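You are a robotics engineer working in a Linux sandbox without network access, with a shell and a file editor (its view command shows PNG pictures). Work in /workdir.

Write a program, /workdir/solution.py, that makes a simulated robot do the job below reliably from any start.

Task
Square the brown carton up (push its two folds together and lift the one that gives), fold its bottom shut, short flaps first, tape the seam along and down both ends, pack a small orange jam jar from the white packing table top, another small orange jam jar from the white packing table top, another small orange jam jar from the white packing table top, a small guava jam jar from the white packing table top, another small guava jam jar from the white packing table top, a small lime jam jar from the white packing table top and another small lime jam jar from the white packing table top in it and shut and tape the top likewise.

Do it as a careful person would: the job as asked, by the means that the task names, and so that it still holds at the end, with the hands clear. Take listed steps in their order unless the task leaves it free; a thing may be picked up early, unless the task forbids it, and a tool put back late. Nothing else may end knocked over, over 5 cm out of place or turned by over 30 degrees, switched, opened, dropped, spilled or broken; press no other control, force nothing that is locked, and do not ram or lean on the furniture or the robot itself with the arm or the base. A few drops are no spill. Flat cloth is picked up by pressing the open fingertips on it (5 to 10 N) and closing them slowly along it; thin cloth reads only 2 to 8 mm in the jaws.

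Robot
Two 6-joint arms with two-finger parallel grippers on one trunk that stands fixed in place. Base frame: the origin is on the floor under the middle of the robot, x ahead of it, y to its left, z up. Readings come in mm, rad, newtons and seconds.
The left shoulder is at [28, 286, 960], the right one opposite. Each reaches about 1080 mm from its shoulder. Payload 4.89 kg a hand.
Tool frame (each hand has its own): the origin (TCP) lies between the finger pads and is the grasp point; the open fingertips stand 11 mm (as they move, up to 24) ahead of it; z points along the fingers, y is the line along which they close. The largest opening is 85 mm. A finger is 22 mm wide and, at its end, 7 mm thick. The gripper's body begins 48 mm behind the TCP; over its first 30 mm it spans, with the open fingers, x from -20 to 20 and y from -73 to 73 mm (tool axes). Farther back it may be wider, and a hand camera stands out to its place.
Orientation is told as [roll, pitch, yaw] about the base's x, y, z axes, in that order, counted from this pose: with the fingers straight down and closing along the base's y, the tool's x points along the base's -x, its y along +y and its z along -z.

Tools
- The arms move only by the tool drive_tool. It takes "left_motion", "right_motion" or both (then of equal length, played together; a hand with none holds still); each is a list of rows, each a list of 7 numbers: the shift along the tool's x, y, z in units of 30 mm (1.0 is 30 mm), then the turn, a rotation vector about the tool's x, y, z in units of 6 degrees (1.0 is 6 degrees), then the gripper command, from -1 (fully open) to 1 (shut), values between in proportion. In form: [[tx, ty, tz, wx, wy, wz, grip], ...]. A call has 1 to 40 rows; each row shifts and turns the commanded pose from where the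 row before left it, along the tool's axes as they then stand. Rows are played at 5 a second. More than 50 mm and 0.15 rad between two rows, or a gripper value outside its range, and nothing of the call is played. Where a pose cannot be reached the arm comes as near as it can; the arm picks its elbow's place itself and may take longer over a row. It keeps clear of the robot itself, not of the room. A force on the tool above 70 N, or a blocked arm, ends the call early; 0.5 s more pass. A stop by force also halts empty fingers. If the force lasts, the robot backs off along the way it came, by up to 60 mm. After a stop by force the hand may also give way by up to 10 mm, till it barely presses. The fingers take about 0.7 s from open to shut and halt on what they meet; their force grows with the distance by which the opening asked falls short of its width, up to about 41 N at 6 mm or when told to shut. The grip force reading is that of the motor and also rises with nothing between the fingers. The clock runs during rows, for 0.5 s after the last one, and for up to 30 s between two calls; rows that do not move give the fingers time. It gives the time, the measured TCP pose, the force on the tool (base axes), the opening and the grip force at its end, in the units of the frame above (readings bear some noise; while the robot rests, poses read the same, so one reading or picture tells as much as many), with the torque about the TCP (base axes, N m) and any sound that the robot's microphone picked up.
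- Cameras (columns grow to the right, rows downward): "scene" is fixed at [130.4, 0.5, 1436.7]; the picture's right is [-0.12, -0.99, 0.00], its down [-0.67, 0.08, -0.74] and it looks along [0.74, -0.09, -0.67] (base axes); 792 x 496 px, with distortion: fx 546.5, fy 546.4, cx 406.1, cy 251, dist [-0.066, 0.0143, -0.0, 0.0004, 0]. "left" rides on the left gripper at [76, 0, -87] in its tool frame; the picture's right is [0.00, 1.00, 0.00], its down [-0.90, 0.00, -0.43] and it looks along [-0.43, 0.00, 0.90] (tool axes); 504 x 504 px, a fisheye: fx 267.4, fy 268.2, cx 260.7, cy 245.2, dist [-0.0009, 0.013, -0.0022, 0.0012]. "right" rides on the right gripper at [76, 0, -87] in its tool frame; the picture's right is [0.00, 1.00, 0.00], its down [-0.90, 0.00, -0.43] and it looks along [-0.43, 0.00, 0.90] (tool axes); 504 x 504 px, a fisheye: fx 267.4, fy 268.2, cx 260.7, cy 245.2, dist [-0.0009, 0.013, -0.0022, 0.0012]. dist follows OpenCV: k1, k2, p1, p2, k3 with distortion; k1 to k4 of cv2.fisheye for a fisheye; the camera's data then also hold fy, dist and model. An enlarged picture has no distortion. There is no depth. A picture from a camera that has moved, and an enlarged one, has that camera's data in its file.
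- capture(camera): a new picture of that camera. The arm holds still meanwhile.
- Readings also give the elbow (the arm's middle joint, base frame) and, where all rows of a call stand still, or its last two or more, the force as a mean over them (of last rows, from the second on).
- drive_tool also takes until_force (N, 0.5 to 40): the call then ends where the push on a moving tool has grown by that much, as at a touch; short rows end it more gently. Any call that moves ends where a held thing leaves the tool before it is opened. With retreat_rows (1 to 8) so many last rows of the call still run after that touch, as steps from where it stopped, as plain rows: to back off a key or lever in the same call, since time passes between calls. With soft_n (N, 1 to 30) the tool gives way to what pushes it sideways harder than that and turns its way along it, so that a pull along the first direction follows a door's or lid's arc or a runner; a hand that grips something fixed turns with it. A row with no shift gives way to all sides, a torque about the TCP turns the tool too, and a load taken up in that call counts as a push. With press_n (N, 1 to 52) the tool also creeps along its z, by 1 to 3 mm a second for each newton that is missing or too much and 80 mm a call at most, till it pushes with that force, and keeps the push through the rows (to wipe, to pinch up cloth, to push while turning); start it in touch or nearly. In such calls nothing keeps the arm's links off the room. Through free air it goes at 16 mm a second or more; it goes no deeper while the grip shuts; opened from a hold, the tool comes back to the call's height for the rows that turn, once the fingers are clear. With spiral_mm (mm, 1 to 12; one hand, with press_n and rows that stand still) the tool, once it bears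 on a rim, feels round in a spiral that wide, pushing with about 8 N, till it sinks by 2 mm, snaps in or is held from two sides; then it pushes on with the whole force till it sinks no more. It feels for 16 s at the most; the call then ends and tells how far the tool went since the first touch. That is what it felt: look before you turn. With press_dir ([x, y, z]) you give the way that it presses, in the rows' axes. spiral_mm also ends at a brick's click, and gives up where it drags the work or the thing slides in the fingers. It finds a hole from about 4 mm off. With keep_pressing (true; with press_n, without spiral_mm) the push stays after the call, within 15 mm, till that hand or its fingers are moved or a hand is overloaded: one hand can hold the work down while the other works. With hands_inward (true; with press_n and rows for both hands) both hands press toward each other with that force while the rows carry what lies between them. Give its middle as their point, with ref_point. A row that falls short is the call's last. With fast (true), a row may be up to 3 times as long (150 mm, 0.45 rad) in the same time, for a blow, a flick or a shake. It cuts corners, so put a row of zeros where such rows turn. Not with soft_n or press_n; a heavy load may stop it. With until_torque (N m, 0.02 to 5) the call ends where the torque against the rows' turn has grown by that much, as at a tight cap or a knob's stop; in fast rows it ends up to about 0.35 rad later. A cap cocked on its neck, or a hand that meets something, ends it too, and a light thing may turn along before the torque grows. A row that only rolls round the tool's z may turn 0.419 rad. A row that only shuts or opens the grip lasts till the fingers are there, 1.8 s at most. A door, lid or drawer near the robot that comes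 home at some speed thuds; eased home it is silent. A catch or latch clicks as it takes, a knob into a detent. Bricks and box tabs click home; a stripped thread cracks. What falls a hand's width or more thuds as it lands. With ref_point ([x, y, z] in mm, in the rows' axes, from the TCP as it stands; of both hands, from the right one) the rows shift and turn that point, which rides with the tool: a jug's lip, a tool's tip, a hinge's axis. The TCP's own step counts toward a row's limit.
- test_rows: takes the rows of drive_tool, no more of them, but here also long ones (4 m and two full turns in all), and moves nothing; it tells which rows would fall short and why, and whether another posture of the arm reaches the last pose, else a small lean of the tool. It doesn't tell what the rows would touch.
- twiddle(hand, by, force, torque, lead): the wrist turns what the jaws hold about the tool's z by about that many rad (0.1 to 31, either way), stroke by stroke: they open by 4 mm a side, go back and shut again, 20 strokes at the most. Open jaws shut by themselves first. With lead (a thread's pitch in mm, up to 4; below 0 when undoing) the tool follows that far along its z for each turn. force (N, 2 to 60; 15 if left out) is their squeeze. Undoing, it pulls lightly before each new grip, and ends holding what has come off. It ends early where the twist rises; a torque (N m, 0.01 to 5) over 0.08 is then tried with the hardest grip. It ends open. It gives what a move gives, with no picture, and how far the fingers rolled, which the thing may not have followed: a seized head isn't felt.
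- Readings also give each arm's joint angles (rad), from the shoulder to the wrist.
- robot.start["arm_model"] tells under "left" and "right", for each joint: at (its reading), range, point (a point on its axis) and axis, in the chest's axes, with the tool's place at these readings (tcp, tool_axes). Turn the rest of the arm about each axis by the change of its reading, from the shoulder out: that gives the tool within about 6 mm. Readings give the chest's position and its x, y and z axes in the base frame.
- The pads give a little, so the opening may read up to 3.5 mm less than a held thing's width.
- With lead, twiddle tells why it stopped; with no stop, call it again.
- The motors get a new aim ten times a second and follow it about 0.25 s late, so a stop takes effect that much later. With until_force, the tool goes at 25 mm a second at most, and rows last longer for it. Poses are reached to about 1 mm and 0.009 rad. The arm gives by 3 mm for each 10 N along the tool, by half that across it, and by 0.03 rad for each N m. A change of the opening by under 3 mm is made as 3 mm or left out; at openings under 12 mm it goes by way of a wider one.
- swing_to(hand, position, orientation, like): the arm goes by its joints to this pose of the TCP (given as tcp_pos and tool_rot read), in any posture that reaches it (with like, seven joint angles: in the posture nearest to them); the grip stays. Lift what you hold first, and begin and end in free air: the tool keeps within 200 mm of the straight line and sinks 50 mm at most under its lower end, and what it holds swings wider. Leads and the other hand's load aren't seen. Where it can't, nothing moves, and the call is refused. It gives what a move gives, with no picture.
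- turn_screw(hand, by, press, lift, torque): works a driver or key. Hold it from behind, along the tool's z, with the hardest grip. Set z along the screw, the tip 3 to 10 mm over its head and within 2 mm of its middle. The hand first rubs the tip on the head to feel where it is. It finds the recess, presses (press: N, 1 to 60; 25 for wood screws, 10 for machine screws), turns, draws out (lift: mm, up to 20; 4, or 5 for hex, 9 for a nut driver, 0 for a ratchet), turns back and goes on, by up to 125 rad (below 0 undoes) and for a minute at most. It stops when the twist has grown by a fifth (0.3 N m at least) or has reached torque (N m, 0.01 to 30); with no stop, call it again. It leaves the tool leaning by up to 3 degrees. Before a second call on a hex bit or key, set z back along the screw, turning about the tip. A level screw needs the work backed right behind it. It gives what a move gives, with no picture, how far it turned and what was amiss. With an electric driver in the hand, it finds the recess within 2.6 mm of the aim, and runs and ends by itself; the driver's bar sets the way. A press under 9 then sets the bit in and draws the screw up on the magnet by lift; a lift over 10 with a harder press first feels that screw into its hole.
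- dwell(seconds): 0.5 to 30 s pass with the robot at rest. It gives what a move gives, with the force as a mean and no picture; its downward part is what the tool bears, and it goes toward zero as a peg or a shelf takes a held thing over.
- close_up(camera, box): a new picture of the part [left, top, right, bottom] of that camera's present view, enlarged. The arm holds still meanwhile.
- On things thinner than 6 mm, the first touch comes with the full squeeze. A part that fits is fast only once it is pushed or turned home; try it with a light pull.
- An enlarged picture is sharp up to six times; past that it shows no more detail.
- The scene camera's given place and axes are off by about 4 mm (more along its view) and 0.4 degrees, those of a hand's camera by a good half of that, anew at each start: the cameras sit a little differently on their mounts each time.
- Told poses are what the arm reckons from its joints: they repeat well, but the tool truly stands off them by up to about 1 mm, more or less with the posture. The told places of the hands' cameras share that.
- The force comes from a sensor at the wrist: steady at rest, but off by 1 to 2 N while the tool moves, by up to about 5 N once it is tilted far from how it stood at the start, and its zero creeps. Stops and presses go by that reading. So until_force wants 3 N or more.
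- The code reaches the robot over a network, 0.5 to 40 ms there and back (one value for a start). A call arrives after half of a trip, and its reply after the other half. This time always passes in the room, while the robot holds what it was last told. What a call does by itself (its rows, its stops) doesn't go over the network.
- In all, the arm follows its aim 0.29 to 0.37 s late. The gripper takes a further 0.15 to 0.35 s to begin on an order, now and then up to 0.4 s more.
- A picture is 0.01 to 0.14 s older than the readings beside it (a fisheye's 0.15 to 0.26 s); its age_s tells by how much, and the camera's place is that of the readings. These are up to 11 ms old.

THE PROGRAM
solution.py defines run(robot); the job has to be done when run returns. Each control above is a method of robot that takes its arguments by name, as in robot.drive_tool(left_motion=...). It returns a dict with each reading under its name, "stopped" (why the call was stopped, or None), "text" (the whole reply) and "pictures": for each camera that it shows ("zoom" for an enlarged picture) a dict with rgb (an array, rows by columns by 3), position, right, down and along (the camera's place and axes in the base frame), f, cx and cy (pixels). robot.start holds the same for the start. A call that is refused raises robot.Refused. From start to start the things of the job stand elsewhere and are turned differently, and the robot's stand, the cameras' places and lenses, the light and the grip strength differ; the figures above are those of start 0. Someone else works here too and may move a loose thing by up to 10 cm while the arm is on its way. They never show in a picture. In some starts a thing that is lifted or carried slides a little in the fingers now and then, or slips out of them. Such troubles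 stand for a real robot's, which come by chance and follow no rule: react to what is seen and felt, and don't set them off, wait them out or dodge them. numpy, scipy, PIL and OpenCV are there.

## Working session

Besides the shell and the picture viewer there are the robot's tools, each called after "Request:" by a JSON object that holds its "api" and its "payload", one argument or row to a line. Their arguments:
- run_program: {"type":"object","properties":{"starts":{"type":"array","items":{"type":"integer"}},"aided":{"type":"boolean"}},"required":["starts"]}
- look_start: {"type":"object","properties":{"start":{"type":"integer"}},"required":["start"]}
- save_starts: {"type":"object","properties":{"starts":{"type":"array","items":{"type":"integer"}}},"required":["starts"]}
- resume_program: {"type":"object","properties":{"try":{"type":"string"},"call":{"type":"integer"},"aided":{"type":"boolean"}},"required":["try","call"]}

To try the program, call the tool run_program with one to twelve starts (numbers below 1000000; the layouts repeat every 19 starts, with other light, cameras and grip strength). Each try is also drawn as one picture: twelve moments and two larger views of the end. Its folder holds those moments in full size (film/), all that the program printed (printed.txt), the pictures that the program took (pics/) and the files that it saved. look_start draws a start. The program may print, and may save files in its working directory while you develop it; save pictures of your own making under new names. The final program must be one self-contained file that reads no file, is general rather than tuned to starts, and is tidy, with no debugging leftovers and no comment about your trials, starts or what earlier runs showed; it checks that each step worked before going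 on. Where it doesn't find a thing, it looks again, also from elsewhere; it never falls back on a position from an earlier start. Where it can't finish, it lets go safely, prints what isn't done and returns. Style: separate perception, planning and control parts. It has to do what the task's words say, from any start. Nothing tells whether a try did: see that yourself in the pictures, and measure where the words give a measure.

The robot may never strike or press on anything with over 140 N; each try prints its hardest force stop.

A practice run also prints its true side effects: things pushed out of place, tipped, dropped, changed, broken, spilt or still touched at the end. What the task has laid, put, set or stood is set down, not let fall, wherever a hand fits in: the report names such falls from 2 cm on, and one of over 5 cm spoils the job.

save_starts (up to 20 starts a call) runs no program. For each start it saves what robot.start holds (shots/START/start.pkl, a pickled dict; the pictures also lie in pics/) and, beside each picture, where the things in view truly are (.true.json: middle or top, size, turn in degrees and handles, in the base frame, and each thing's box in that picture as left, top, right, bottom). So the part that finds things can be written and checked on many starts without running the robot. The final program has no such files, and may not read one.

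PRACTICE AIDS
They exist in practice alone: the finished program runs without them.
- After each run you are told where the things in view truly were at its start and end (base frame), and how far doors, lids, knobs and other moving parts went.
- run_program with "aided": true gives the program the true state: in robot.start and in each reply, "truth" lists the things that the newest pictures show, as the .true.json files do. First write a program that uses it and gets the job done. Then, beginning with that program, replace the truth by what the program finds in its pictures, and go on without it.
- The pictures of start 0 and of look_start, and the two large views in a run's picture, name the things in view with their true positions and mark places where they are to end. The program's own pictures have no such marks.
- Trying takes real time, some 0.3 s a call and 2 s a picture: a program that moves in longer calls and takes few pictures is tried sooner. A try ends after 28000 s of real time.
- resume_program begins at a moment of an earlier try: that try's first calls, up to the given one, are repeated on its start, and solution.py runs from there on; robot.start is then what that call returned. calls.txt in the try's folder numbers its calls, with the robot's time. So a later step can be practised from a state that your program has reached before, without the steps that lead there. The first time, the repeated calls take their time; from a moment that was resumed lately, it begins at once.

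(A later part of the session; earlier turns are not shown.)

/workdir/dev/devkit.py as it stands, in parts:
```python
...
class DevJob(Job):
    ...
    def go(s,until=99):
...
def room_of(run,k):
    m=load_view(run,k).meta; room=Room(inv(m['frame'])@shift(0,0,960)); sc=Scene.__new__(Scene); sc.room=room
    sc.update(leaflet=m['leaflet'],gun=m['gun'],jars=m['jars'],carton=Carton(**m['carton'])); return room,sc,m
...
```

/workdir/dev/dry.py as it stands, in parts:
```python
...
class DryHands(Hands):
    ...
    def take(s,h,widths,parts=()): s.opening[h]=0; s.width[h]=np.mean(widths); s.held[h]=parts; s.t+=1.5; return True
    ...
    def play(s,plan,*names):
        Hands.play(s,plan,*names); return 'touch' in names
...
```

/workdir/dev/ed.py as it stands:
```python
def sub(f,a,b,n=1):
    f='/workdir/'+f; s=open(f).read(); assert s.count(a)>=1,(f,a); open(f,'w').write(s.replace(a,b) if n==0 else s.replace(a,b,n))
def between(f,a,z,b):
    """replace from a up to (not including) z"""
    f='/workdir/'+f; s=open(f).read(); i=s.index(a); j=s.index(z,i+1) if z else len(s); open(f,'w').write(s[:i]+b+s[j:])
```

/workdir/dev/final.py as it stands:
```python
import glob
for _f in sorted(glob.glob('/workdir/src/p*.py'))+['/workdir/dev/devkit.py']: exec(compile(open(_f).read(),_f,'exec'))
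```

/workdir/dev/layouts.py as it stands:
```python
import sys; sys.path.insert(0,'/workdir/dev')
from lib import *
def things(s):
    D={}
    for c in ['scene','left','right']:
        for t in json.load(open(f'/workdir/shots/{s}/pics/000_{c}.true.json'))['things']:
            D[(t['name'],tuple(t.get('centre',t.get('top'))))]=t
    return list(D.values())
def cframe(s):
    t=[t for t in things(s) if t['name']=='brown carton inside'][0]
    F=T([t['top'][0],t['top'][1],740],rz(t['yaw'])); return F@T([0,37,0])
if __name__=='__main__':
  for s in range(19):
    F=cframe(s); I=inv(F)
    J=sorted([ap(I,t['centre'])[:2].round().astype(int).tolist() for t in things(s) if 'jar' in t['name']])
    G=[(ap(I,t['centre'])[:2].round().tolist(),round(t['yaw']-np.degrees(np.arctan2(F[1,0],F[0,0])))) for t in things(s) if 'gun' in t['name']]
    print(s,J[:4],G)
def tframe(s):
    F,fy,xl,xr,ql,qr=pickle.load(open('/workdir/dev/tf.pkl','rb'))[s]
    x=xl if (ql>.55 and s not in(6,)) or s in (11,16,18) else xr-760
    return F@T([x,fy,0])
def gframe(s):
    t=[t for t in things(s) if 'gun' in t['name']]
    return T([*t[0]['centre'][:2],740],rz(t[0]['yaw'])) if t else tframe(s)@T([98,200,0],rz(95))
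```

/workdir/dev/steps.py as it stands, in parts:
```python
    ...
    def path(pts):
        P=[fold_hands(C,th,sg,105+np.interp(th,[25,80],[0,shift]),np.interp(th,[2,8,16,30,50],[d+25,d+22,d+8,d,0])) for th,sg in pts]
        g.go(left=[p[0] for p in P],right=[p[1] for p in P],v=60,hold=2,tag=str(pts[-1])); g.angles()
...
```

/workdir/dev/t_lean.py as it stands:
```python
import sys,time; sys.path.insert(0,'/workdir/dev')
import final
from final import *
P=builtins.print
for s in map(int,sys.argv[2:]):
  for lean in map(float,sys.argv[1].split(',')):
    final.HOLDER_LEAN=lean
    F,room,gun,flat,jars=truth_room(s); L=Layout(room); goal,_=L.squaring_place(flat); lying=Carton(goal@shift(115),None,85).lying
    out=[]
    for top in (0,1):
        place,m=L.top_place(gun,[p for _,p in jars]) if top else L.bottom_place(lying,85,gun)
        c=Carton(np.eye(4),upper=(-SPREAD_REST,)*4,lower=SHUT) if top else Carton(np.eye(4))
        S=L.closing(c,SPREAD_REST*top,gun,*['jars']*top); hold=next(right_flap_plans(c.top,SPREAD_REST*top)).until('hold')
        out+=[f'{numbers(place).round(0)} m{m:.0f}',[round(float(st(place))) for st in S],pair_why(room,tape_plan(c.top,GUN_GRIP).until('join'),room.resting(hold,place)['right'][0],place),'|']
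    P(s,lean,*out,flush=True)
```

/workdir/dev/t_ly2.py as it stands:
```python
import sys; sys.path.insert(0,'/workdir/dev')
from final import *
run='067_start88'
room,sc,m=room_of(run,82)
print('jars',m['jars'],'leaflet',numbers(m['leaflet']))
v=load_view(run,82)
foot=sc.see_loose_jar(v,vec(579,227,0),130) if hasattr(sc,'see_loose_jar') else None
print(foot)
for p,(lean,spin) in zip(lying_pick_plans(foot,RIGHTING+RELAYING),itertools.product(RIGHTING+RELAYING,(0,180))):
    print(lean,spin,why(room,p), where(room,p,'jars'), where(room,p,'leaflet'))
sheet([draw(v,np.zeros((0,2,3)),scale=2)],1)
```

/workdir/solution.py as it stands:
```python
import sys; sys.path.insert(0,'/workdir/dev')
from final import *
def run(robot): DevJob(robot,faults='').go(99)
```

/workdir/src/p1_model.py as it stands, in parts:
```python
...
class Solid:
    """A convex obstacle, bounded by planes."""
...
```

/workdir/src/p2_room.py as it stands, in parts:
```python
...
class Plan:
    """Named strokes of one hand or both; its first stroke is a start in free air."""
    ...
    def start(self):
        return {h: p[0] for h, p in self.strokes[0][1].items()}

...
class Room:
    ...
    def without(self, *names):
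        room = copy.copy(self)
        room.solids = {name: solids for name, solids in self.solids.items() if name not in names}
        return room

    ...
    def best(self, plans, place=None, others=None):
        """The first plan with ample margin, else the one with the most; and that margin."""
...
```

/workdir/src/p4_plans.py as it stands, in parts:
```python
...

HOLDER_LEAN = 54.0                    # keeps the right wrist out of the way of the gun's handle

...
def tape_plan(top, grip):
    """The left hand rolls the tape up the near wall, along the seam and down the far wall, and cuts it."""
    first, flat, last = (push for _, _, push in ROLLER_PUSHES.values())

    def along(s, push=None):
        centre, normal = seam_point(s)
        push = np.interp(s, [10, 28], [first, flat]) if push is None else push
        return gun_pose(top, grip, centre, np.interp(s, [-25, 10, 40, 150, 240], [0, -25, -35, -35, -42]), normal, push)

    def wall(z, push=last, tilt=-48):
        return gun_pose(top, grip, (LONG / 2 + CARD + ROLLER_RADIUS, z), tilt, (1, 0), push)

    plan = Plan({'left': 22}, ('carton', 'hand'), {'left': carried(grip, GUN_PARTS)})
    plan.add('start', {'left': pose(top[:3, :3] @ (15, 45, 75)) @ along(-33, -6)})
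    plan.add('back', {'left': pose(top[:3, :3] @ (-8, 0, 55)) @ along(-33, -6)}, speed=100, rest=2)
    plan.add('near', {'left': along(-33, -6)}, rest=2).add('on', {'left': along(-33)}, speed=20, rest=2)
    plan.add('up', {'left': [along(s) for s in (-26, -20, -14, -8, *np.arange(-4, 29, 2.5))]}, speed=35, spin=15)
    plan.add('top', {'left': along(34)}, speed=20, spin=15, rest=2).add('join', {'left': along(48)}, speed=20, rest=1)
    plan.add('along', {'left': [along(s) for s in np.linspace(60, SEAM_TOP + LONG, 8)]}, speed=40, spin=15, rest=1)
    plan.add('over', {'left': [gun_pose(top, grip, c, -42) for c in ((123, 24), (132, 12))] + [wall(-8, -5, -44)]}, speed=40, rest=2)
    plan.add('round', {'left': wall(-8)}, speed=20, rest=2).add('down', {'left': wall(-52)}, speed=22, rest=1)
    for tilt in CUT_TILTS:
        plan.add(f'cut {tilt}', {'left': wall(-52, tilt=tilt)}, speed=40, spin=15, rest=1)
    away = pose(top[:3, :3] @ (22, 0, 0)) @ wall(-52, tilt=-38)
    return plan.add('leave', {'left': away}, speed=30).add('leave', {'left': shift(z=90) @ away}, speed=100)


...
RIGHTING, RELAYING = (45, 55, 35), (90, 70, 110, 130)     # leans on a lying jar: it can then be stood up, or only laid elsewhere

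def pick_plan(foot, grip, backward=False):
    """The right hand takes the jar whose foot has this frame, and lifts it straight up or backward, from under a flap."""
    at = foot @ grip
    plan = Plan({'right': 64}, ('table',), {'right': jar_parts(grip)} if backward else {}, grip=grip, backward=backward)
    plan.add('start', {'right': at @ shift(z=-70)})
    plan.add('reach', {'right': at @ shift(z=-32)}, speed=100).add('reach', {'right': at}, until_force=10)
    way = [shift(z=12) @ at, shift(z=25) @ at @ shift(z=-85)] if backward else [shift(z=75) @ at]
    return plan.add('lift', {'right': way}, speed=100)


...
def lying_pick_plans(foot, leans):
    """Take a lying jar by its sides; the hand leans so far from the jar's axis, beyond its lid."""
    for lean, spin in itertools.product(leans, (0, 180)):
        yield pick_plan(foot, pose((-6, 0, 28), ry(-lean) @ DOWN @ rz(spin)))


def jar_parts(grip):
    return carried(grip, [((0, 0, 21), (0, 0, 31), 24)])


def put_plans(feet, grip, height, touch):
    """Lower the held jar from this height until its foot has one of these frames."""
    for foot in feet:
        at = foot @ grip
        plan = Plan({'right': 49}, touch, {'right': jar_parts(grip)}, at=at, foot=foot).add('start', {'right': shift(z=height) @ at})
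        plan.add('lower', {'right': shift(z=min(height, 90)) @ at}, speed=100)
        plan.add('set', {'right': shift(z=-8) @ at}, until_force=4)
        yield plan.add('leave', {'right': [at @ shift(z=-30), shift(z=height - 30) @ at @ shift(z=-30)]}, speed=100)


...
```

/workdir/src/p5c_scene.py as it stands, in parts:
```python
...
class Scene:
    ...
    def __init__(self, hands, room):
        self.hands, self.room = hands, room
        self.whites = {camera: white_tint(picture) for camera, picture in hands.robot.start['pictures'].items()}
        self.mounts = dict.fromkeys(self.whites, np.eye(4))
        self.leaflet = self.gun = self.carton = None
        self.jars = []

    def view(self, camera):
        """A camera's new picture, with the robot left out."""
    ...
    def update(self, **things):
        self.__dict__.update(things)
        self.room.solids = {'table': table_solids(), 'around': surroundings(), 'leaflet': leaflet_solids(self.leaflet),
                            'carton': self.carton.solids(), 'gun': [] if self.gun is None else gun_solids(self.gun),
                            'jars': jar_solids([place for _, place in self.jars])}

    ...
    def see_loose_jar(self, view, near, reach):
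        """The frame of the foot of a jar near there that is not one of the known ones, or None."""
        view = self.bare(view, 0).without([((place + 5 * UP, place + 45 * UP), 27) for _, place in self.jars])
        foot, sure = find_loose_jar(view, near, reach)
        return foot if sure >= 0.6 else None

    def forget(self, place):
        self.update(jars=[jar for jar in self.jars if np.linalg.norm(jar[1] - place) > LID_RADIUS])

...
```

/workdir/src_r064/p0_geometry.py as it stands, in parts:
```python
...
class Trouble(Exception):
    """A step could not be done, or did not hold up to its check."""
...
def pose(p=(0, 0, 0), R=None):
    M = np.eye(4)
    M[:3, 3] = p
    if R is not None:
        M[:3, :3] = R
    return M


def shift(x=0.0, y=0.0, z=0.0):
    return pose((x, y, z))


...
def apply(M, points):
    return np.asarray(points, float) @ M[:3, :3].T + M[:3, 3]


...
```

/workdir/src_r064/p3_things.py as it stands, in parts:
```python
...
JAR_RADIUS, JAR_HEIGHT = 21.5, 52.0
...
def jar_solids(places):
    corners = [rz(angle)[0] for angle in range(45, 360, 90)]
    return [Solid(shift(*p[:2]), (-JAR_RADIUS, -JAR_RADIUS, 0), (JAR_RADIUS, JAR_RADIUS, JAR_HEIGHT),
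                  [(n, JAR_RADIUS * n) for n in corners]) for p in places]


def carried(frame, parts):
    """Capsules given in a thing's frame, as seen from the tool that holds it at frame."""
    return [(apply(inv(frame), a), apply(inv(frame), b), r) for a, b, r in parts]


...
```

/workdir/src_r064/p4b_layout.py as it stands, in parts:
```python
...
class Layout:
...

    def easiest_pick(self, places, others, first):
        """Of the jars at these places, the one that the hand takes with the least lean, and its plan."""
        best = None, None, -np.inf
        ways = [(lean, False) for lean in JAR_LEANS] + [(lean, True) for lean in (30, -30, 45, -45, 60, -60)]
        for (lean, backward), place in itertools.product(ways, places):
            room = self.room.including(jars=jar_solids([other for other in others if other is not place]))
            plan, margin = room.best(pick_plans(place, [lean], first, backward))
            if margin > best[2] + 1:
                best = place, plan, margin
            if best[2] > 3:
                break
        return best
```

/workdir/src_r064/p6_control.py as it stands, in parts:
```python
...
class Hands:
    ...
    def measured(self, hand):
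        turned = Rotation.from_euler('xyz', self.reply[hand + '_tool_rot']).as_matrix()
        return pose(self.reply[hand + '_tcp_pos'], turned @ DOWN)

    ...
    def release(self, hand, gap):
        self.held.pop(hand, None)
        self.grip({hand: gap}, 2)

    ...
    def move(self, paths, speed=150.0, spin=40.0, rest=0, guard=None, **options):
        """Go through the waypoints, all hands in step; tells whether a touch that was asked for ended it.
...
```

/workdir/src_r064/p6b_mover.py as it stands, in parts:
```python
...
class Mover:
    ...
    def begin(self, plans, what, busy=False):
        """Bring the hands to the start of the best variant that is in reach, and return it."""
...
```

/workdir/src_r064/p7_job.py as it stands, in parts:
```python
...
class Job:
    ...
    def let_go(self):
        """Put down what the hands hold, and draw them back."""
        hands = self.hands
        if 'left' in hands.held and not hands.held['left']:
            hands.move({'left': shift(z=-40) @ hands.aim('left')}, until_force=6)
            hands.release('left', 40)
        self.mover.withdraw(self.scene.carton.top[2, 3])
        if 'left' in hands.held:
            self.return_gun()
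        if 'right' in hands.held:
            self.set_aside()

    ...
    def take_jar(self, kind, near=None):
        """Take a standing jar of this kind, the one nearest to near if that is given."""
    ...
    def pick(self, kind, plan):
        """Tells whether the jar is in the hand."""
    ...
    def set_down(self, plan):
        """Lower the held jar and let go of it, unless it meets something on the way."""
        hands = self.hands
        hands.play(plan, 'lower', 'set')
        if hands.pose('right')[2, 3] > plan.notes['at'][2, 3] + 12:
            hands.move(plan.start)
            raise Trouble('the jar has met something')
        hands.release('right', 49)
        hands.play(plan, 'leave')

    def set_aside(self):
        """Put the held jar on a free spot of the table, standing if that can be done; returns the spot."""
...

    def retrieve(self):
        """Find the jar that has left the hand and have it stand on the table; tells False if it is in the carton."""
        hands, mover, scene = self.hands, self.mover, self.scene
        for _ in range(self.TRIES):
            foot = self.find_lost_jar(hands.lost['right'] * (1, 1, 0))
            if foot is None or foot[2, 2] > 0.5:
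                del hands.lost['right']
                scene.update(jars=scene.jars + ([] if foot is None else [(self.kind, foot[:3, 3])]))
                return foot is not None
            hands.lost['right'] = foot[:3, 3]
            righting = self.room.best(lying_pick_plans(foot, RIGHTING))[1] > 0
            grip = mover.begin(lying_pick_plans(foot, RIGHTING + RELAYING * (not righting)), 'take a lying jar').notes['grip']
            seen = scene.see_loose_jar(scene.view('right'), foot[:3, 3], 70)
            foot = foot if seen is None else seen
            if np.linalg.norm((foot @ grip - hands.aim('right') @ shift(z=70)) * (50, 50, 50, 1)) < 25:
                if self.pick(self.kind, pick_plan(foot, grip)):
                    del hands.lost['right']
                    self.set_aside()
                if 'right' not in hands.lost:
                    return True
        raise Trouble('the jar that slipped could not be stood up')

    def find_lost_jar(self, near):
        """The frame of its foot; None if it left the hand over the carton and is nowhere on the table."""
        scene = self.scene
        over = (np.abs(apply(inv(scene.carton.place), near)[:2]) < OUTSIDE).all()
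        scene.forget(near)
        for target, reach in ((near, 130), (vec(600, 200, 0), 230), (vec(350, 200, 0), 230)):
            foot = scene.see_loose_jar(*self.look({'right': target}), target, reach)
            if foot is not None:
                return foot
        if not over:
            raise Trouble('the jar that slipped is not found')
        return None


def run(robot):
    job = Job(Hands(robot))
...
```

```bash
cd /workdir && export OMP_NUM_THREADS=1 OPENBLAS_NUM_THREADS=1 && cat dev/ed.py && python - <<'E'
import sys; sys.path.insert(0,'dev')
from ed import *
sub('src/p4_plans.py',"(15, 45, 75)","(40, 45, 80)")
sub('src/p4_plans.py',"(-8, 0, 55)","(0, 0, 52)")
E
timeout 560 python dev/t_lean.py 54,56,58 18 13 12 > /tmp/a.txt 2>&1 & timeout 560 python dev/t_lean.py 54,56,58 16 8 0 > /tmp/b.txt 2>&1; wait; cat /tmp/a.txt /tmp/b.txt | cut -c1-260
```

```text
def sub(f,a,b,n=1):
    f='/workdir/'+f; s=open(f).read(); assert s.count(a)>=1,(f,a); open(f,'w').write(s.replace(a,b) if n==0 else s.replace(a,b,n))
def between(f,a,z,b):
    """replace from a up to (not including) z"""
    f='/workdir/'+f; s=open(f).read(); i=s.index(a); j=s.index(z,i+1) if z else len(s); open(f,'w').write(s[:i]+b+s[j:])
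18 54.0 [280. 219. 130.] m-5 [-2, 15, 6, 15, 15, 15, 1] -6@5:h0/cap | [273. 212. 130.] m4 [4, 9, 6, 15, 15, 15, 6] -6@5:h0/cap |
18 56.0 [280. 219. 130.] m-5 [-2, 15, 12, 15, 15, 15, 1] 0@5:h0/cap | [273. 212. 130.] m4 [4, 9, 8, 15, 15, 15, 8] -4@1:w3/upper |
18 58.0 [280. 219. 130.] m-5 [-2, 15, 13, 15, 15, 15, 1] 1@1:w3/upper | [273. 212. 130.] m4 [4, 9, 7, 15, 15, 15, 7] -5@1:w3/upper |
13 54.0 [280. 245. 116.] m2 [4, 13, 9, 15, 15, 15, 2] -3@5:h0/cap | [268. 233. 123.] m2 [2, 9, 6, 15, 15, 14, 2] -6@5:h0/cap |
13 56.0 [280. 245. 116.] m2 [4, 13, 15, 15, 15, 15, 2] 3@5:h0/cap | [268. 233. 123.] m2 [2, 9, 7, 15, 15, 14, 2] -5@1:w3/upper |
13 58.0 [280. 245. 116.] m2 [4, 13, 18, 15, 15, 15, 2] 5@23:h2/knuck | [268. 233. 123.] m2 [2, 9, 6, 15, 15, 14, 2] -6@1:w3/upper |
12 54.0 [340. 138. 105.] m10 [77, 15, 10, 15, 15, 15, 10] -2@5:h0/cap | [280. 138. 105.] m8 [35, 9, 12, 15, 15, 15, 8] 0@17:h1/cap |
12 56.0 [340. 138. 105.] m10 [77, 15, 16, 15, 15, 15, 10] 4@5:h0/cap | [280. 138. 105.] m8 [35, 9, 15, 15, 15, 15, 8] 3@17:h1/cap |
12 58.0 [340. 138. 105.] m10 [77, 15, 19, 15, 15, 15, 10] 5@23:h2/knuck | [280. 138. 105.] m8 [35, 9, 17, 15, 15, 15, 8] 5@17:h1/cap |
16 54.0 [280. 191. 110.] m10 [14, 10, 12, 15, 15, 15, 10] 0@12:h1/cap | [280. 182. 126.] m8 [9, 9, 8, 15, 15, 15, 8] -4@5:h0/cap |
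16 56.0 [280. 191. 110.] m10 [14, 10, 14, 15, 15, 15, 10] 2@12:h1/cap | [280. 182. 126.] m8 [9, 9, 14, 15, 15, 15, 8] 2@5:h0/cap |
16 58.0 [280. 191. 110.] m10 [14, 10, 16, 15, 15, 15, 10] 4@12:h1/cap | [280. 182. 126.] m8 [9, 9, 20, 15, 15, 15, 8] 5@23:h2/knuck |
8 54.0 [285. 221. 113.] m10 [12, 12, 12, 15, 15, 15, 10] -0@16:h1/cap | [280. 232. 126.] m8 [12, 9, 8, 15, 15, 15, 8] -4@5:h0/cap |
8 56.0 [285. 221. 113.] m10 [12, 12, 14, 15, 15, 15, 10] 2@16:h1/cap | [280. 232. 130.] m8 [8, 9, 13, 15, 15, 15, 10] 1@5:h0/cap |
8 58.0 [285. 221. 113.] m10 [12, 12, 16, 15, 15, 15, 10] 4@16:h1/cap | [280. 232. 130.] m8 [8, 9, 12, 15, 15, 15, 10] -0@1:w3/upper |
0 54.0 [340. 108.  85.] m10 [108, 15, 16, 15, 15, 15, 10] 4@1:h1/cap | [340. 109.  95.] m9 [106, 9, 12, 11, 15, 15, 10] 0@1:h1/cap |
0 56.0 [340. 108.  85.] m10 [108, 15, 18, 15, 15, 15, 10] 5@23:h2/knuck | [340. 109.  95.] m9 [106, 9, 13, 11, 15, 15, 10] 1@1:h1/cap |
0 58.0 [340. 108.  85.] m10 [108, 15, 20, 15, 15, 15, 10] 5@23:h2/knuck | [340. 109.  95.] m9 [106, 9, 14, 11, 15, 15, 10] 2@1:h1/cap |
```

```bash
cd /workdir && export OMP_NUM_THREADS=1 OPENBLAS_NUM_THREADS=1 && python - <<'E'
import sys; sys.path.insert(0,'dev')
from ed import *
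sub('src/p4_plans.py',"HOLDER_LEAN = 54.0","HOLDER_LEAN = 56.0")
sub('src/p4_plans.py','''def pick_plan(foot, grip, backward=False):''','''def jaw_width(grip):
    """How much of a jar lies between the jaws at this grip: its width, or its height."""
    return JAR_HEIGHT if abs(grip[2, 1]) > 0.7 else 2 * JAR_RADIUS


def pick_plan(foot, grip, backward=False):''')
sub('src/p4_plans.py',"plan = Plan({'right': 64}, ('table',),","plan = Plan({'right': jaw_width(grip) + 21}, ('table',),")
sub('src/p4_plans.py','''def jar_parts(grip):''','''def endwise_pick_plans(foot):
    """Take a lying jar by its lid and its foot; the hand leans about the jar's axis."""
    for lean, spin in itertools.product((0, 25, -25, 45, -45), (90, -90)):
        yield pick_plan(foot, pose(JAR_HEIGHT / 2 * UP, rz(lean) @ ry(-90) @ DOWN @ rz(spin)) @ shift(z=-6))


def jar_parts(grip):''')
sub('src/p4_plans.py','''        plan = Plan({'right': 49}, touch, {'right': jar_parts(grip)}, at=at, foot=foot).add('start', {'right': shift(z=height) @ at})
''','''        plan = Plan({'right': jaw_width(grip) + 6}, touch, {'right': jar_parts(grip)}, at=at, foot=foot)
        plan.add('start', {'right': shift(z=height) @ at})
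''')
sub('src/p3_things.py','''def carried(frame, parts):''','''def lying_jar_solids(foot):
    return [Solid(foot, (-JAR_RADIUS, -JAR_RADIUS, 0), (JAR_RADIUS, JAR_RADIUS, JAR_HEIGHT))]


def carried(frame, parts):''')
sub('src/p5c_scene.py',"self.leaflet = self.gun = self.carton = None","self.leaflet = self.gun = self.carton = self.lying = None          # lying is the foot of a jar that has tipped over")
sub('src/p5c_scene.py',"""'jars': jar_solids([place for _, place in self.jars])}""","""'jars': jar_solids([place for _, place in self.jars]),
                            'lying': [] if self.lying is None else lying_jar_solids(self.lying)}""")
sub('src/p4b_layout.py','''    def easiest_pick(self''','''    def lying_picks(self, foot):
        """Plans to take a lying jar, so that it can be stood up if there is room for that; and whether other jars hem it in."""
        plans = list(lying_pick_plans(foot, RIGHTING))
        if self.room.best(plans)[1] <= 0:
            plans += [*lying_pick_plans(foot, RELAYING), *endwise_pick_plans(foot)]
        return plans, self.room.best(plans)[1] < min(self.room.without('jars').best(plans)[1] - 3, -2)

    def easiest_pick(self''')
sub('src/p7_job.py','''        hands = self.hands
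        hands.move(plan.start)
        if not hands.play(plan, 'reach') and hands.take('right', (36, 45), jar_parts(plan.notes['grip'])):
            self.kind, self.grip = kind, plan.notes['grip']
            hands.play(plan, 'lift')
            return True
        hands.release('right', 64)
''','''        hands, grip = self.hands, plan.notes['grip']
        hands.move(plan.start)
        if not hands.play(plan, 'reach') and hands.take('right', jaw_width(grip) + vec(-7, 2), jar_parts(grip)):
            self.kind, self.grip = kind, grip
            hands.play(plan, 'lift')
            return True
        hands.release('right', plan.gaps['right'])
''')
sub('src/p7_job.py',"hands.release('right', 49)","hands.release('right', plan.gaps['right'])")
between('src/p7_job.py','    def retrieve(self):','    def find_lost_jar','''    def retrieve(self):
        """Find the jar that has left the hand and have it stand on the table; tells False if it is in the carton."""
        hands, scene = self.hands, self.scene
        for _ in range(2 * self.TRIES):
            foot = self.find_lost_jar(hands.lost['right'] * (1, 1, 0))
            scene.update(lying=None)
            if foot is None or foot[2, 2] > 0.5:
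                del hands.lost['right']
                scene.update(jars=scene.jars + ([] if foot is None else [(self.kind, foot[:3, 3])]))
                return foot is not None
            hands.lost['right'] = foot[:3, 3]
            plans, hemmed = self.layout.lying_picks(foot)
            if hemmed:
                self.clear_round(foot)
            elif self.take_lying(foot, plans):
                del hands.lost['right']
                self.set_aside()
                if 'right' not in hands.lost:
                    return True
        raise Trouble('the jar that slipped could not be stood up')

    def clear_round(self, foot):
        """Set aside the standing jar that is nearest to the lying one."""
        kind, middle = self.kind, apply(foot, JAR_HEIGHT / 2 * UP)
        self.scene.update(lying=foot)
        self.take_jar(*min(self.scene.jars, key=lambda jar: np.linalg.norm(jar[1] - middle)))
        self.set_aside()
        self.kind = kind

    def take_lying(self, foot, plans):
        """Tells whether the jar is in the hand; it is left alone if it is not where it was seen."""
        grip = self.mover.begin(plans, 'take a lying jar').notes['grip']
        seen = self.scene.see_loose_jar(self.scene.view('right'), foot[:3, 3], 70)
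        plan = pick_plan(foot if seen is None else seen, grip)
        return np.linalg.norm((plan.start['right'] - self.hands.aim('right')) * (50, 50, 50, 1)) < 25 and self.pick(self.kind, plan)

''')
E
grep -n "def begin" -A8 src/p6b_mover.py | head -12; cat dev/dry.py
```

```text
72:    def begin(self, plans, what, busy=False):
73-        """Bring the hands to the start of the best variant that is in reach, and return it."""
74-        plans, cleared = list(plans), busy
75-        for _ in range(min(len(plans), 4)):
76-            plan = self.choose(plans, what, busy)
77-            gaps = {h: gap for h, gap in plan.gaps.items() if h not in self.hands.held}
78-            with contextlib.suppress(Stopped):
79-                try:
80-                    self.travel(plan.start, gaps)
"""kinematic dry run of the job with perfect perception: dry.py [-v] [-nSEED] starts.."""
import sys,time,traceback; sys.path.insert(0,'/workdir/dev')
import final
from final import *
P=builtins.print
FIND=Route.find
class FakeRobot:
    class Refused(Exception): pass
    def __init__(s,start): s.start=pickle.load(open(f'/workdir/shots/{start}/start.pkl','rb'))
class DryHands(Hands):
    def __init__(s,robot):
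        s.command=None; Hands.__init__(s,robot); s.gaps=dict.fromkeys(HANDS,85.0); s.t=0; s.worst={}; s.label=''; s.width={'left':4,'right':40}
    def measured(s,h): return s.command[h] if s.command else Hands.measured(s,h)
    def gap(s,h): return s.width[h] if h in s.held else s.opening[h]
    def force(s,h): return np.zeros(3)
    def grip(s,gaps,rows=1): s.opening.update(gaps); s.t+=1.5
    def take(s,h,widths,parts=()): s.opening[h]=0; s.width[h]=np.mean(widths); s.held[h]=parts; s.t+=1.5; return True
    def reaches(s,plan): return True
    def drive(s,poses,**o):
        R=s.room; J={h:R.arms[h].joints(np.array(p))[0] for h,p in poses.items()}
        others={h:(R.arms[h].joints([s.aim(h)])[0][0],s.gap(h)) for h in HANDS}
        m=R.without(*R.solids).margins(J,{h:s.gap(h) for h in HANDS},s.held,('hand',),others).min()
        s.worst[s.label]=min(m,s.worst.get(s.label,99))
        for h,p in poses.items(): s.command[h]=s.frame@p[-1]
        s.t+=len(p)/5+.6; s.heard+=' rip rip snap'
        return False
    def play(s,plan,*names):
        Hands.play(s,plan,*names); return 'touch' in names
class DryScene(Scene):
    def view(s,*a): return None
    def see_carton(s,views,guesses,loose,least):
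        g=guesses[0]
        if s.noise is not None and apart(g.place,s.last)>1: g=g.but(place=g.place@pose((*s.noise.normal(size=2)*2.5,0),rz(s.noise.normal()*1.2)))
        s.last=g.place; s.update(carton=g); return True
    def carton_stayed(s,v): return True
    def see_gun(s,v,guess,*a): s.update(gun=guess); return True
    def see_jars(s,v): return list(s.jars)
class DryJob(Job):
    def __init__(s,start,seed=None,verbose=False):
        Job.__init__(s,DryHands(FakeRobot(start))); s.scene.__class__=DryScene; s.number=start; s.hands.room=s.room; s.verbose=verbose; s.tight=[]
        s.scene.noise=None if seed is None else np.random.default_rng(seed+start); s.scene.last=np.eye(4); s.retries=[]
        choose=s.mover.choose
        def logged(plans,what,*a,**k):
            p=choose(plans,what,*a,**k); s.hands.label=what; m=s.room.margin(p,others=s.mover.others()); w=why(s.room,p)
            if float(w.split()[-1])>m+1.5: (h,)=p.gaps; w='other '+pair_why(s.room,p,s.mover.joints(OTHER[h]))
            if verbose: P('   ',what,f'{m:.0f}',w,flush=True)
            if m<3: s.tight.append(f'{what}: {m:.0f} {w}')
            return p
        s.mover.choose=logged
        find=FIND
        def routed(R,seed=0):
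            t=time.process_time(); r=find(R,seed); t=time.process_time()-t
            if verbose and (r is None or t>1 or R.at_ends.min()<-25): P('      route',r is not None and len(r),f'{t:.1f}s ends',R.at_ends,[a.sign for a in R.arms],*R.ends.reshape(-1,6),flush=True)
            return r
        Route.find=routed
    def survey(s):
        F,room,gun,flat,jars=truth_room(s.number); s.scene.reframe(F); c=[t for t in LY.things(s.number) if t['name']=='carton leaflet']; c=apply(inv(F),c[0]['centre']) if c else vec(430,450,0)
        s.hands.move({h: shift(z=max(350 - s.hands.aim(h)[2, 3], 0)) @ s.hands.aim(h) for h in HANDS})
        s.scene.update(leaflet=room.leaflet,gun=gun,carton=Carton(flat,None,2),jars=jars)
        for left, right, roll in (((260, 180), (620, 190), 120), ((150, 200), (500, 200), -240)): s.mover.look({'left': vec(*left, 0), 'right': vec(*right, 30)}, roll)
        s.hands.play(s.mover.begin([p for h in HANDS for p in feel_plans(h,grid((50,120,200,280),range(60,701,40),0)[:,[1,0,2]])], 'feel the table'))
    def report(s,e): s.retries.append(str(e)); P('RETRY',e,[f'{f.name}:{f.lineno}' for f in traceback.extract_tb(e.__traceback__)[1:] if 'src' in f.filename]); raise e
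    def press_roller(s,top,stroke,free): s.hands.play(tape_plan(top,s.grip),stroke); return np.eye(4)
    def look(s,targets,**how):
        v=Job.look(s,targets,**how)
        if 'sources' in how: s.ends=getattr(s,'ends',[])+[round(float(unit(apply(s.hands.aim(h),CAMERA_AT)-t)@unit((how['sources'][h]-t)*(1,1,0))),2) for h,t in targets.items()]
        return v
    def measure_gun(s): return True
    def feel_flap(s,*a): pass
    def measure_jar(s): pass
final.shows_tape=final.shows_jar=lambda *a:True
def d(M): return f'({M[0,3]:.0f},{M[1,3]:.0f},{heading(M):.0f})'
def dry(start,seed=None,verbose=False,until=99):
    J=DryJob(start,seed,verbose); o=f'{start}:'; t=time.process_time(); slow=[]
    try:
        for i,(name,step) in enumerate(J.steps()[:until]):
            if verbose: P('==',i,name)
            t1=time.process_time(); J.persist(step)
            if time.process_time()-t1>12: slow.append(f'{i}:{time.process_time()-t1:.0f}s')
            if i in (2,4): o+=' '+d(J.scene.carton.place)
        o+=' DONE'
    except Trouble as e: o+=f' FAIL step {i} {e}'
    P(o,f'robot {J.hands.t:.0f}s cpu {time.process_time()-t:.0f}s',*slow,'ends',getattr(J,'ends',None),'| retries',sorted(set(J.retries)),'| tight',sorted(set(J.tight)),'| moves',{k:round(v) for k,v in J.hands.worst.items() if v<-3},flush=True)
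    return J
if __name__=='__main__':
    A=sys.argv[1:]; opt=lambda k,d=None:([int(a[2:]) for a in A if a[:2]==k] or [d])[0]
    for s in [int(a) for a in A if a[0]!='-']: dry(s,opt('-n'),'-v' in A,opt('-u',99))
```

```bash
cd /workdir && export OMP_NUM_THREADS=1 OPENBLAS_NUM_THREADS=1 && python - <<'E'
import sys; sys.path.insert(0,'dev')
from ed import *
sub('src/p7_job.py','''            hands.lost['right'] = foot[:3, 3]
            plans, hemmed''','''            hands.lost['right'] = apply(foot, JAR_HEIGHT / 2 * UP)
            plans, hemmed''')
sub('src/p7_job.py','''        kind, middle = self.kind, apply(foot, JAR_HEIGHT / 2 * UP)
''','''        kind, middle = self.kind, self.hands.lost['right']
''')
E
sed -n 262,272p runs/067_start88/calls.txt | cut -c1-160
cat > dev/stub_lie.py <<'E'
import sys; sys.path.insert(0,'/workdir/dev')
import final
from final import *
HEM=False
def run(robot):
    if HEM: final.endwise_pick_plans=lambda foot: []
    J=DevJob(robot,resume=('067_start88',259)); g=J.hands; g.n=268; g.command={h:g.measured(h) for h in HANDS}; g.opening['right']=0
    g.lost['right']=g.pose('right')[:3,3]; J.kind='guava'; J.scene.forget(vec(580,227,0)); J.let_go(); J.go(UNTIL)
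UNTIL=10
E
cp dev/stub_lie.py solution.py; python dev/t_ly2.py | tail -3
```

```text
262 532.3 s capture
263 533.7 s drive_tool
264 534.9 s drive_tool
265 536.9 s drive_tool
266 538.6 s drive_tool
267 540.0 s drive_tool
268 540.0 s capture
269 549.1 s drive_tool
270 550.8 s drive_tool
271 550.9 s capture
272 551.0 s captureTraceback (most recent call last):
  File "/workdir/dev/t_ly2.py", line 4, in <module>
    room,sc,m=room_of(run,82)
              ~~~~~~~^^^^^^^^
  File "/workdir/dev/devkit.py", line 229, in room_of
    sc.update(leaflet=m['leaflet'],gun=m['gun'],jars=m['jars'],carton=Carton(**m['carton'])); return room,sc,m
    ~~~~~~~~~^^^^^^^^^^^^^^^^^^^^^^^^^^^^^^^^^^^^^^^^^^^^^^^^^^^^^^^^^^^^^^^^^^^^^^^^^^^^^^^
  File "/workdir/src/p5c_scene.py", line 56, in update
    'lying': [] if self.lying is None else lying_jar_solids(self.lying)}
                   ^^^^^^^^^^
AttributeError: 'Scene' object has no attribute 'lying'
```

```bash
cd /workdir && sed -i 's/sc=Scene.__new__(Scene); sc.room=room/sc=Scene.__new__(Scene); sc.room=room; sc.lying=None/' dev/devkit.py && OMP_NUM_THREADS=1 python dev/t_ly2.py | tail -2
```

```text
130 0 r jars -17 r jars0 reach:2 f2 -17 r leaflet0 reach:2 f2 76
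130 180 r jars -17 r jars0 reach:2 f1 -17 r leaflet0 reach:2 f1 76
```

Request:
{"api": "resume_program", "payload": {
  "try": "067_start88",
  "call": 268,
  "aided": true
}}

```text
start 88: the program ran to its end; ended at 643 s after 53 calls; force stops 0; side effects: none; picture: runs/068_start88/film.png
truly, at the start (base frame, mm): brown carton middle [582.0, 14.0, 742.0], turned -35.0 degrees; small orange jam jar middle [832.0, -280.0, 766.0], turned -36.0 degrees; brown carton inside top [560.0, -16.0, 813.0], turned -35.0 degrees; small orange jam jar middle [811.0, -145.0, 766.0], turned -53.0 degrees; small orange jam jar middle [767.0, -218.0, 766.0], turned -56.0 degrees; small guava jam jar middle [903.0, -209.0, 766.0], turned -46.0 degrees; small guava jam jar middle [848.0, -90.0, 766.0], turned -47.0 degrees; small lime jam jar middle [899.0, -42.0, 766.0], turned -34.0 degrees; small lime jam jar middle [975.0, -122.0, 766.0], turned -31.0 degrees; brown carton left top flap middle [596.0, 96.0, 748.0], turned to 0.0 degrees (shut 90.0, open 0.0); brown carton front top flap middle [627.0, 78.0, 742.0], turned to 0.0 degrees (shut 90.0, open 0.0); red tape gun middle [492.0, 234.0, 769.0], turned 50.0 degrees; brown carton left wall middle [553.0, 34.0, 748.0], turned to 2.0 degrees (shut 90.0, open 0.0); brown carton back top flap middle [741.0, -2.0, 751.0], turned to 0.0 degrees (shut 90.0, open 0.0); brown carton left bottom flap middle [510.0, -27.0, 748.0], turned to 0.0 degrees (shut 90.0, open 0.0); carton leaflet middle [927.0, 168.0, 873.0], turned -39.0 degrees
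truly, at the end (base frame, mm): brown carton middle [655.0, 3.0, 785.0], turned -119.0 degrees; small orange jam jar middle [630.0, 107.0, 773.0], turned -111.0 degrees; brown carton inside top [592.0, 38.0, 748.0], turned -119.0 degrees; small orange jam jar middle [555.0, -26.0, 773.0], turned 127.0 degrees; small orange jam jar middle [585.0, 97.0, 773.0], turned -93.0 degrees; small guava jam jar middle [538.0, 22.0, 773.0], turned 42.0 degrees; small guava jam jar middle [903.0, -209.0, 766.0], turned -46.0 degrees; small lime jam jar middle [899.0, -42.0, 766.0], turned -34.0 degrees; small lime jam jar middle [975.0, -122.0, 766.0], turned -31.0 degrees; brown carton back top flap middle [508.0, 91.0, 851.0], turned to -50.6 degrees (shut 90.0, open 0.0); brown carton right top flap middle [527.0, -77.0, 846.0], turned to -51.7 degrees (shut 90.0, open 0.0); brown carton front top flap middle [679.0, -11.0, 850.0], turned to -51.9 degrees (shut 90.0, open 0.0); brown carton back wall middle [532.0, 77.0, 785.0], turned to 88.0 degrees (shut 90.0, open 0.0); brown carton left top flap middle [660.0, 158.0, 846.0], turned to -52.5 degrees (shut 90.0, open 0.0); brown carton right wall middle [541.0, -53.0, 785.0], turned to 92.0 degrees (shut 90.0, open 0.0); red tape gun middle [494.0, 238.0, 769.0], turned 50.0 degrees
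truly, parts that move: brown carton left top flap turns from 90 (shut) to 0 (open) degrees: 0 at the start, -98.3 to 0 on the way, -52.5 at the end; brown carton front top flap turns from 90 (shut) to 0 (open) degrees: 0 at the start, -97.3 to 5.8 on the way, -51.9 at the end; brown carton left wall turns from 90 (shut) to 0 (open) degrees: 2 at the start, 2 to 135 on the way, 92 at the end; brown carton back top flap turns from 90 (shut) to 0 (open) degrees: 0 at the start, -95 to 3.2 on the way, -50.6 at the end; brown carton left bottom flap turns from 90 (shut) to 0 (open) degrees: 0 at the start, -0.9 to 103.8 on the way, 89.8 at the end; brown carton back bottom flap turns from 90 (shut) to 0 (open) degrees: 0 at the start, -1.5 to 90.8 on the way, 90.1 at the end; brown carton front bottom flap turns from 90 (shut) to 0 (open) degrees: 0 at the start, -1.5 to 90.1 on the way, 90 at the end; brown carton back wall turns from 90 (shut) to 0 (open) degrees: 178 at the start, 45 to 178 on the way, 88 at the end
```

```bash
cd /workdir && cut -c1-190 runs/068_start88/log.txt; sed 's/HEM=False/HEM=True/; s/UNTIL=10/UNTIL=11/' dev/stub_lie.py > solution.py
```

```text
== 9 pack jar 4 (guava) @call 268 t=540
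[269]  R 556,36,181 f0,0,0 g0 
   loose v74 (array([564.2, 237.1,  21.5]), array([-0.9,  0.4,  0. ]))
   plan take a lying jar r jars 20
[271]  R 541,248,98 f0,0,-0 g74 
   loose v75 (array([562.5, 238.9,  21.5]), array([-0.9,  0.5,  0. ]))
[274]  R 540,251,98 f0,-0,-0 g74 
[275] reach R 540,251,60 f-0,-0,1 g74 
[276] reach R 540,251,27 f0,0,0 g74 
[277] grip R 540,251,28 f-0,-0,1 g53 
[278] lift R 539,251,102 f0,0,-1 g53 
   plan set a jar aside r carton 25
[279]  R 510,230,103 f1,0,-1 g53 
[281] lower R 510,230,103 f0,0,-1 g53 
[282] set R 510,230,27 f1,1,1 g52 stopped in row 3 (right hand): TOUCH
[283] grip R 510,230,27 f0,0,1 g58 
[284] leave R 509,230,102 f-0,-1,-0 g58 
[285]  R 440,80,192 f1,-0,-1 g58 
   loose v76 (array([496.5, 251.6,  21.5]), array([ 0.5, -0.9,  0. ]))
   plan take a lying jar r carton 24
[287]  R 536,185,77 f-0,0,0 g64 
   loose v77 (array([497.1, 250.9,  21.5]), array([ 0.5, -0.8,  0. ]))
[290]  R 538,185,77 f-1,-0,-0 g64 
[291] reach R 524,208,49 f1,0,0 g64 
[292] reach R 513,227,27 f1,-0,0 g64 
[293] grip R 512,227,27 f1,-0,0 g42 
[294] lift R 512,227,102 f0,-0,-1 g42 
   plan set a jar aside r carton 19
[295]  R 540,73,102 f-0,0,-0 g41 
[297] lower R 540,73,102 f-0,-0,-0 g41 
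[298] set R 540,74,35 f-0,0,0 g41 stopped in row 3 (right hand): TOUCH
[299] grip R 540,74,35 f-0,0,0 g49 
[300] leave R 540,52,95 f-0,-0,-1 g49 
   plan take a jar r carton 41
[301]  R 540,79,127 f-0,1,-0 g64 
   jars v78 4->4 seen g0
[304]  R 540,79,127 f0,0,-0 g64 
[305] reach R 541,79,90 f-0,-0,0 g64 
[306] reach R 541,79,57 f-0,-0,0 g64 
[307] grip R 541,79,58 f-0,-0,0 g40 
[308] lift R 541,79,132 f0,0,-1 g40 
   plan pack a jar r table 87
[309]  R 280,85,230 f0,0,-1 g40 
[311]  L 139,208,237 f0,0,2 g0 
   carton v79 q0.91 [306.  138.3 105.2] moved [-1.1  0.1 -0.8] c87.7 [-48.4 -56.8 -49.6 -49.5] | err [-0.1  0.9 -0.7] max 2.6 btf=-51 bw=88 ftf=-52 ltf=-52 lw=92 rtf=-52 rw=92
   jars v79 3->3 seen l1
   jar in hand v80 q0.86 [ 0.8 -1.  -1.8] [ 0.1  1.3 -0. ]
   plan pack a jar r table 88
[314]  R 281,85,231 f0,0,-1 g40 
[316] lower R 281,86,157 f0,0,-0 g40 
[317] set R 281,86,65 f0,-0,1 g40 stopped in row 4 (right hand): TOUCH
[318] grip R 281,86,65 f0,-0,0 g49 
[319] leave R 281,86,230 f-0,0,-0 g49 
   lid v81 0.91 [4. 0.]
== END 10 @call 320
```

Request:
{"api": "resume_program", "payload": {
  "try": "067_start88",
  "call": 268,
  "aided": true
}}

```text
start 88: the program ran to its end; ended at 698 s after 89 calls; force stops 0; side effects: none; picture: runs/069_start88/film.png
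truly, at the start (base frame, mm): brown carton middle [582.0, 14.0, 742.0], turned -35.0 degrees; small orange jam jar middle [832.0, -280.0, 766.0], turned -36.0 degrees; brown carton inside top [560.0, -16.0, 813.0], turned -35.0 degrees; small orange jam jar middle [811.0, -145.0, 766.0], turned -53.0 degrees; small orange jam jar middle [767.0, -218.0, 766.0], turned -56.0 degrees; small guava jam jar middle [903.0, -209.0, 766.0], turned -46.0 degrees; small guava jam jar middle [848.0, -90.0, 766.0], turned -47.0 degrees; small lime jam jar middle [899.0, -42.0, 766.0], turned -34.0 degrees; small lime jam jar middle [975.0, -122.0, 766.0], turned -31.0 degrees; brown carton left top flap middle [596.0, 96.0, 748.0], turned to 0.0 degrees (shut 90.0, open 0.0); brown carton front top flap middle [627.0, 78.0, 742.0], turned to 0.0 degrees (shut 90.0, open 0.0); red tape gun middle [492.0, 234.0, 769.0], turned 50.0 degrees; brown carton left wall middle [553.0, 34.0, 748.0], turned to 2.0 degrees (shut 90.0, open 0.0); brown carton back top flap middle [741.0, -2.0, 751.0], turned to 0.0 degrees (shut 90.0, open 0.0); brown carton left bottom flap middle [510.0, -27.0, 748.0], turned to 0.0 degrees (shut 90.0, open 0.0); carton leaflet middle [927.0, 168.0, 873.0], turned -39.0 degrees
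truly, at the end (base frame, mm): brown carton middle [655.0, 3.0, 785.0], turned -119.0 degrees; small orange jam jar middle [630.0, 107.0, 773.0], turned -111.0 degrees; brown carton inside top [592.0, 38.0, 748.0], turned -119.0 degrees; small orange jam jar middle [555.0, -26.0, 773.0], turned 127.0 degrees; small orange jam jar middle [585.0, 97.0, 773.0], turned -93.0 degrees; small guava jam jar middle [538.0, 23.0, 773.0], turned -123.0 degrees; small guava jam jar middle [592.0, 41.0, 770.0], turned -58.0 degrees; small lime jam jar middle [887.0, -125.0, 766.0], turned -34.0 degrees; small lime jam jar middle [975.0, -122.0, 766.0], turned -31.0 degrees; brown carton back top flap middle [508.0, 91.0, 851.0], turned to -50.6 degrees (shut 90.0, open 0.0); brown carton front top flap middle [679.0, -11.0, 850.0], turned to -51.9 degrees (shut 90.0, open 0.0); brown carton right top flap middle [527.0, -77.0, 846.0], turned to -51.7 degrees (shut 90.0, open 0.0); brown carton left top flap middle [660.0, 158.0, 846.0], turned to -52.5 degrees (shut 90.0, open 0.0); brown carton back wall middle [532.0, 77.0, 785.0], turned to 88.0 degrees (shut 90.0, open 0.0); brown carton left wall middle [645.0, 134.0, 785.0], turned to 92.0 degrees (shut 90.0, open 0.0); brown carton right wall middle [541.0, -53.0, 785.0], turned to 92.0 degrees (shut 90.0, open 0.0)
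truly, parts that move: brown carton left top flap turns from 90 (shut) to 0 (open) degrees: 0 at the start, -52.5 to 0 on the way, -52.5 at the end; brown carton front top flap turns from 90 (shut) to 0 (open) degrees: 0 at the start, -51.9 to 0 on the way, -51.9 at the end; brown carton left wall turns from 90 (shut) to 0 (open) degrees: 2 at the start, 2 to 92 on the way, 92 at the end; brown carton back top flap turns from 90 (shut) to 0 (open) degrees: 0 at the start, -50.6 to 0 on the way, -50.6 at the end; brown carton left bottom flap turns from 90 (shut) to 0 (open) degrees: 0 at the start, 0 to 89.8 on the way, 89.8 at the end; brown carton back wall turns from 90 (shut) to 0 (open) degrees: 88 at the start, 88 to 88 on the way, 88 at the end; brown carton right top flap turns from 90 (shut) to 0 (open) degrees: -51.7 at the start, -51.7 to -51.7 on the way, -51.7 at the end; brown carton right wall turns from 90 (shut) to 0 (open) degrees: 92 at the start, 92 to 92 on the way, 92 at the end
```

```bash
cd /workdir && grep -vE '^\[.*(reach|lower|leave)' runs/069_start88/log.txt | cut -c1-150 | head -64
```

```text
== 9 pack jar 4 (guava) @call 268 t=540
[269]  R 556,36,181 f0,0,0 g0 
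   loose v74 (array([564.2, 237. ,  21.5]), array([-0.9,  0.4,  0. ]))
   plan take a jar r jars 42
[272]  R 567,287,118 f-0,-1,0 g64 
   jars v75 3->3 seen l2 l2 g2
[275]  R 566,285,118 f0,-0,0 g64 
[278] grip R 580,296,50 f-1,-1,1 g40 
[279] lift R 580,296,125 f-0,-0,-1 g40 
   plan set a jar aside r jars 16
[280]  R 630,230,125 f-1,0,-1 g40 
[283] set R 630,230,50 f0,0,1 g40 stopped in row 3 (right hand): TOUCH
[284] grip R 630,230,50 f-0,-0,0 g49 
[286]  R 475,79,192 f0,-0,-0 g49 
   loose v76 (array([561.8, 234.9,  21.5]), array([-0.9,  0.5,  0. ]))
   plan take a lying jar r carton 2
[288]  R 502,268,85 f-0,-1,0 g64 
   loose v77 (array([564.1, 239.3,  21.5]), array([-0.9,  0.4,  0. ]))
[291]  R 502,268,85 f-1,-0,-0 g64 
[294] grip R 538,251,28 f-0,-0,0 g42 
[295] lift R 539,251,103 f0,-0,-1 g42 
   plan set a jar aside r table 9
[296]  R 540,223,104 f-1,-0,-1 g42 
[299] set R 541,224,27 f0,0,1 g42 stopped in row 3 (right hand): TOUCH
[300] grip R 541,224,27 f-0,-0,0 g49 
   plan take a jar r lim6 28
[302]  R 540,230,127 f0,0,0 g64 
   jars v78 4->4 seen g1 l3 l3 g3
[305]  R 540,229,127 f1,0,-0 g64 
[308] grip R 540,229,57 f0,0,1 g40 
[309] lift R 540,229,132 f-0,0,-1 g26 stopped in row 4 (right hand): the held thing left the tool; the commanded pose is now the measured one
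RETRY the right hand has lost what it held ['pack:433', 'take_jar:476', 'pick:492', 'move:105']
[312]  L 139,209,237 f0,-1,1 g0 R 287,-41,237 f1,-0,0 g0 
   carton v81 q0.78 [307.3 139.5 105.9] moved [-0.2 -1.5 -0. ] c87.9 [-51.7 -55.6 -52.1 -49.9] | err [ 0.8 -0.8 -0.7] max 1.9 btf=-51 bw=88 ftf=-52 lt
[315]  R 474,60,192 f-0,-0,0 g0 
   loose v82 (array([542.7, 228.4,   0. ]), array([0., 0., 1.]))
   plan take a jar r jars 49
[317]  R 543,228,126 f0,-0,-0 g64 
   jars v83 4->4 seen l2 g2 l3 g4
[320]  R 542,229,126 f1,-0,0 g64 
[323] grip R 542,228,56 f1,-0,0 g40 
[324] lift R 542,228,131 f0,-0,-2 g40 
   plan pack a jar r table 87
[325]  R 281,86,228 f0,0,-1 g40 
[327]  L 140,209,237 f-0,0,2 g0 
   carton v84 q0.87 [306.8 138.6 105.2] moved [-0.7  0.7 -0.8] c87.9 [-51.6 -56.9 -51.4 -50.4] | err [ 0.  -0.  -0.7] max 2.5 btf=-51 bw=88 ftf=-52 lt
   jars v84 3->3 seen l2
   jar in hand v85 q0.88 [-0.1 -0.9  0.8] [ 0.1  0.5 -0. ]
   plan pack a jar r table 86
[330]  R 280,86,228 f0,0,-1 g40 
[333] set R 280,87,63 f0,0,0 g40 stopped in row 4 (right hand): TOUCH
[334] grip R 280,87,63 f0,-0,0 g49 
   lid v86 0.88 [2. 2.]
== 10 pack jar 5 (guava) @call 336 t=667
   plan take a jar r around 20
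[337]  R 704,180,127 f-0,0,0 g64 
   jars v87 3->3 seen g2 l1 l2
[340]  R 704,183,127 f-0,-0,0 g64 
[343] grip R 704,183,57 f0,0,0 g40 
[344] lift R 704,183,133 f1,1,-1 g40 
   plan pack a jar r table 83
[345]  R 307,139,226 f1,-0,-1 g40 
[347]  L 139,208,238 f0,1,1 g0 
   carton v88 q0.84 [306.9 138.5 105.9] moved [-0.1 -0.1  0.7] c87.2 [-50.4 -58.5 -50.9 -51.8] | err [-0.1 -0.1 -0.7] max 1.6 btf=-51 bw=88 ftf=-52 lt
```

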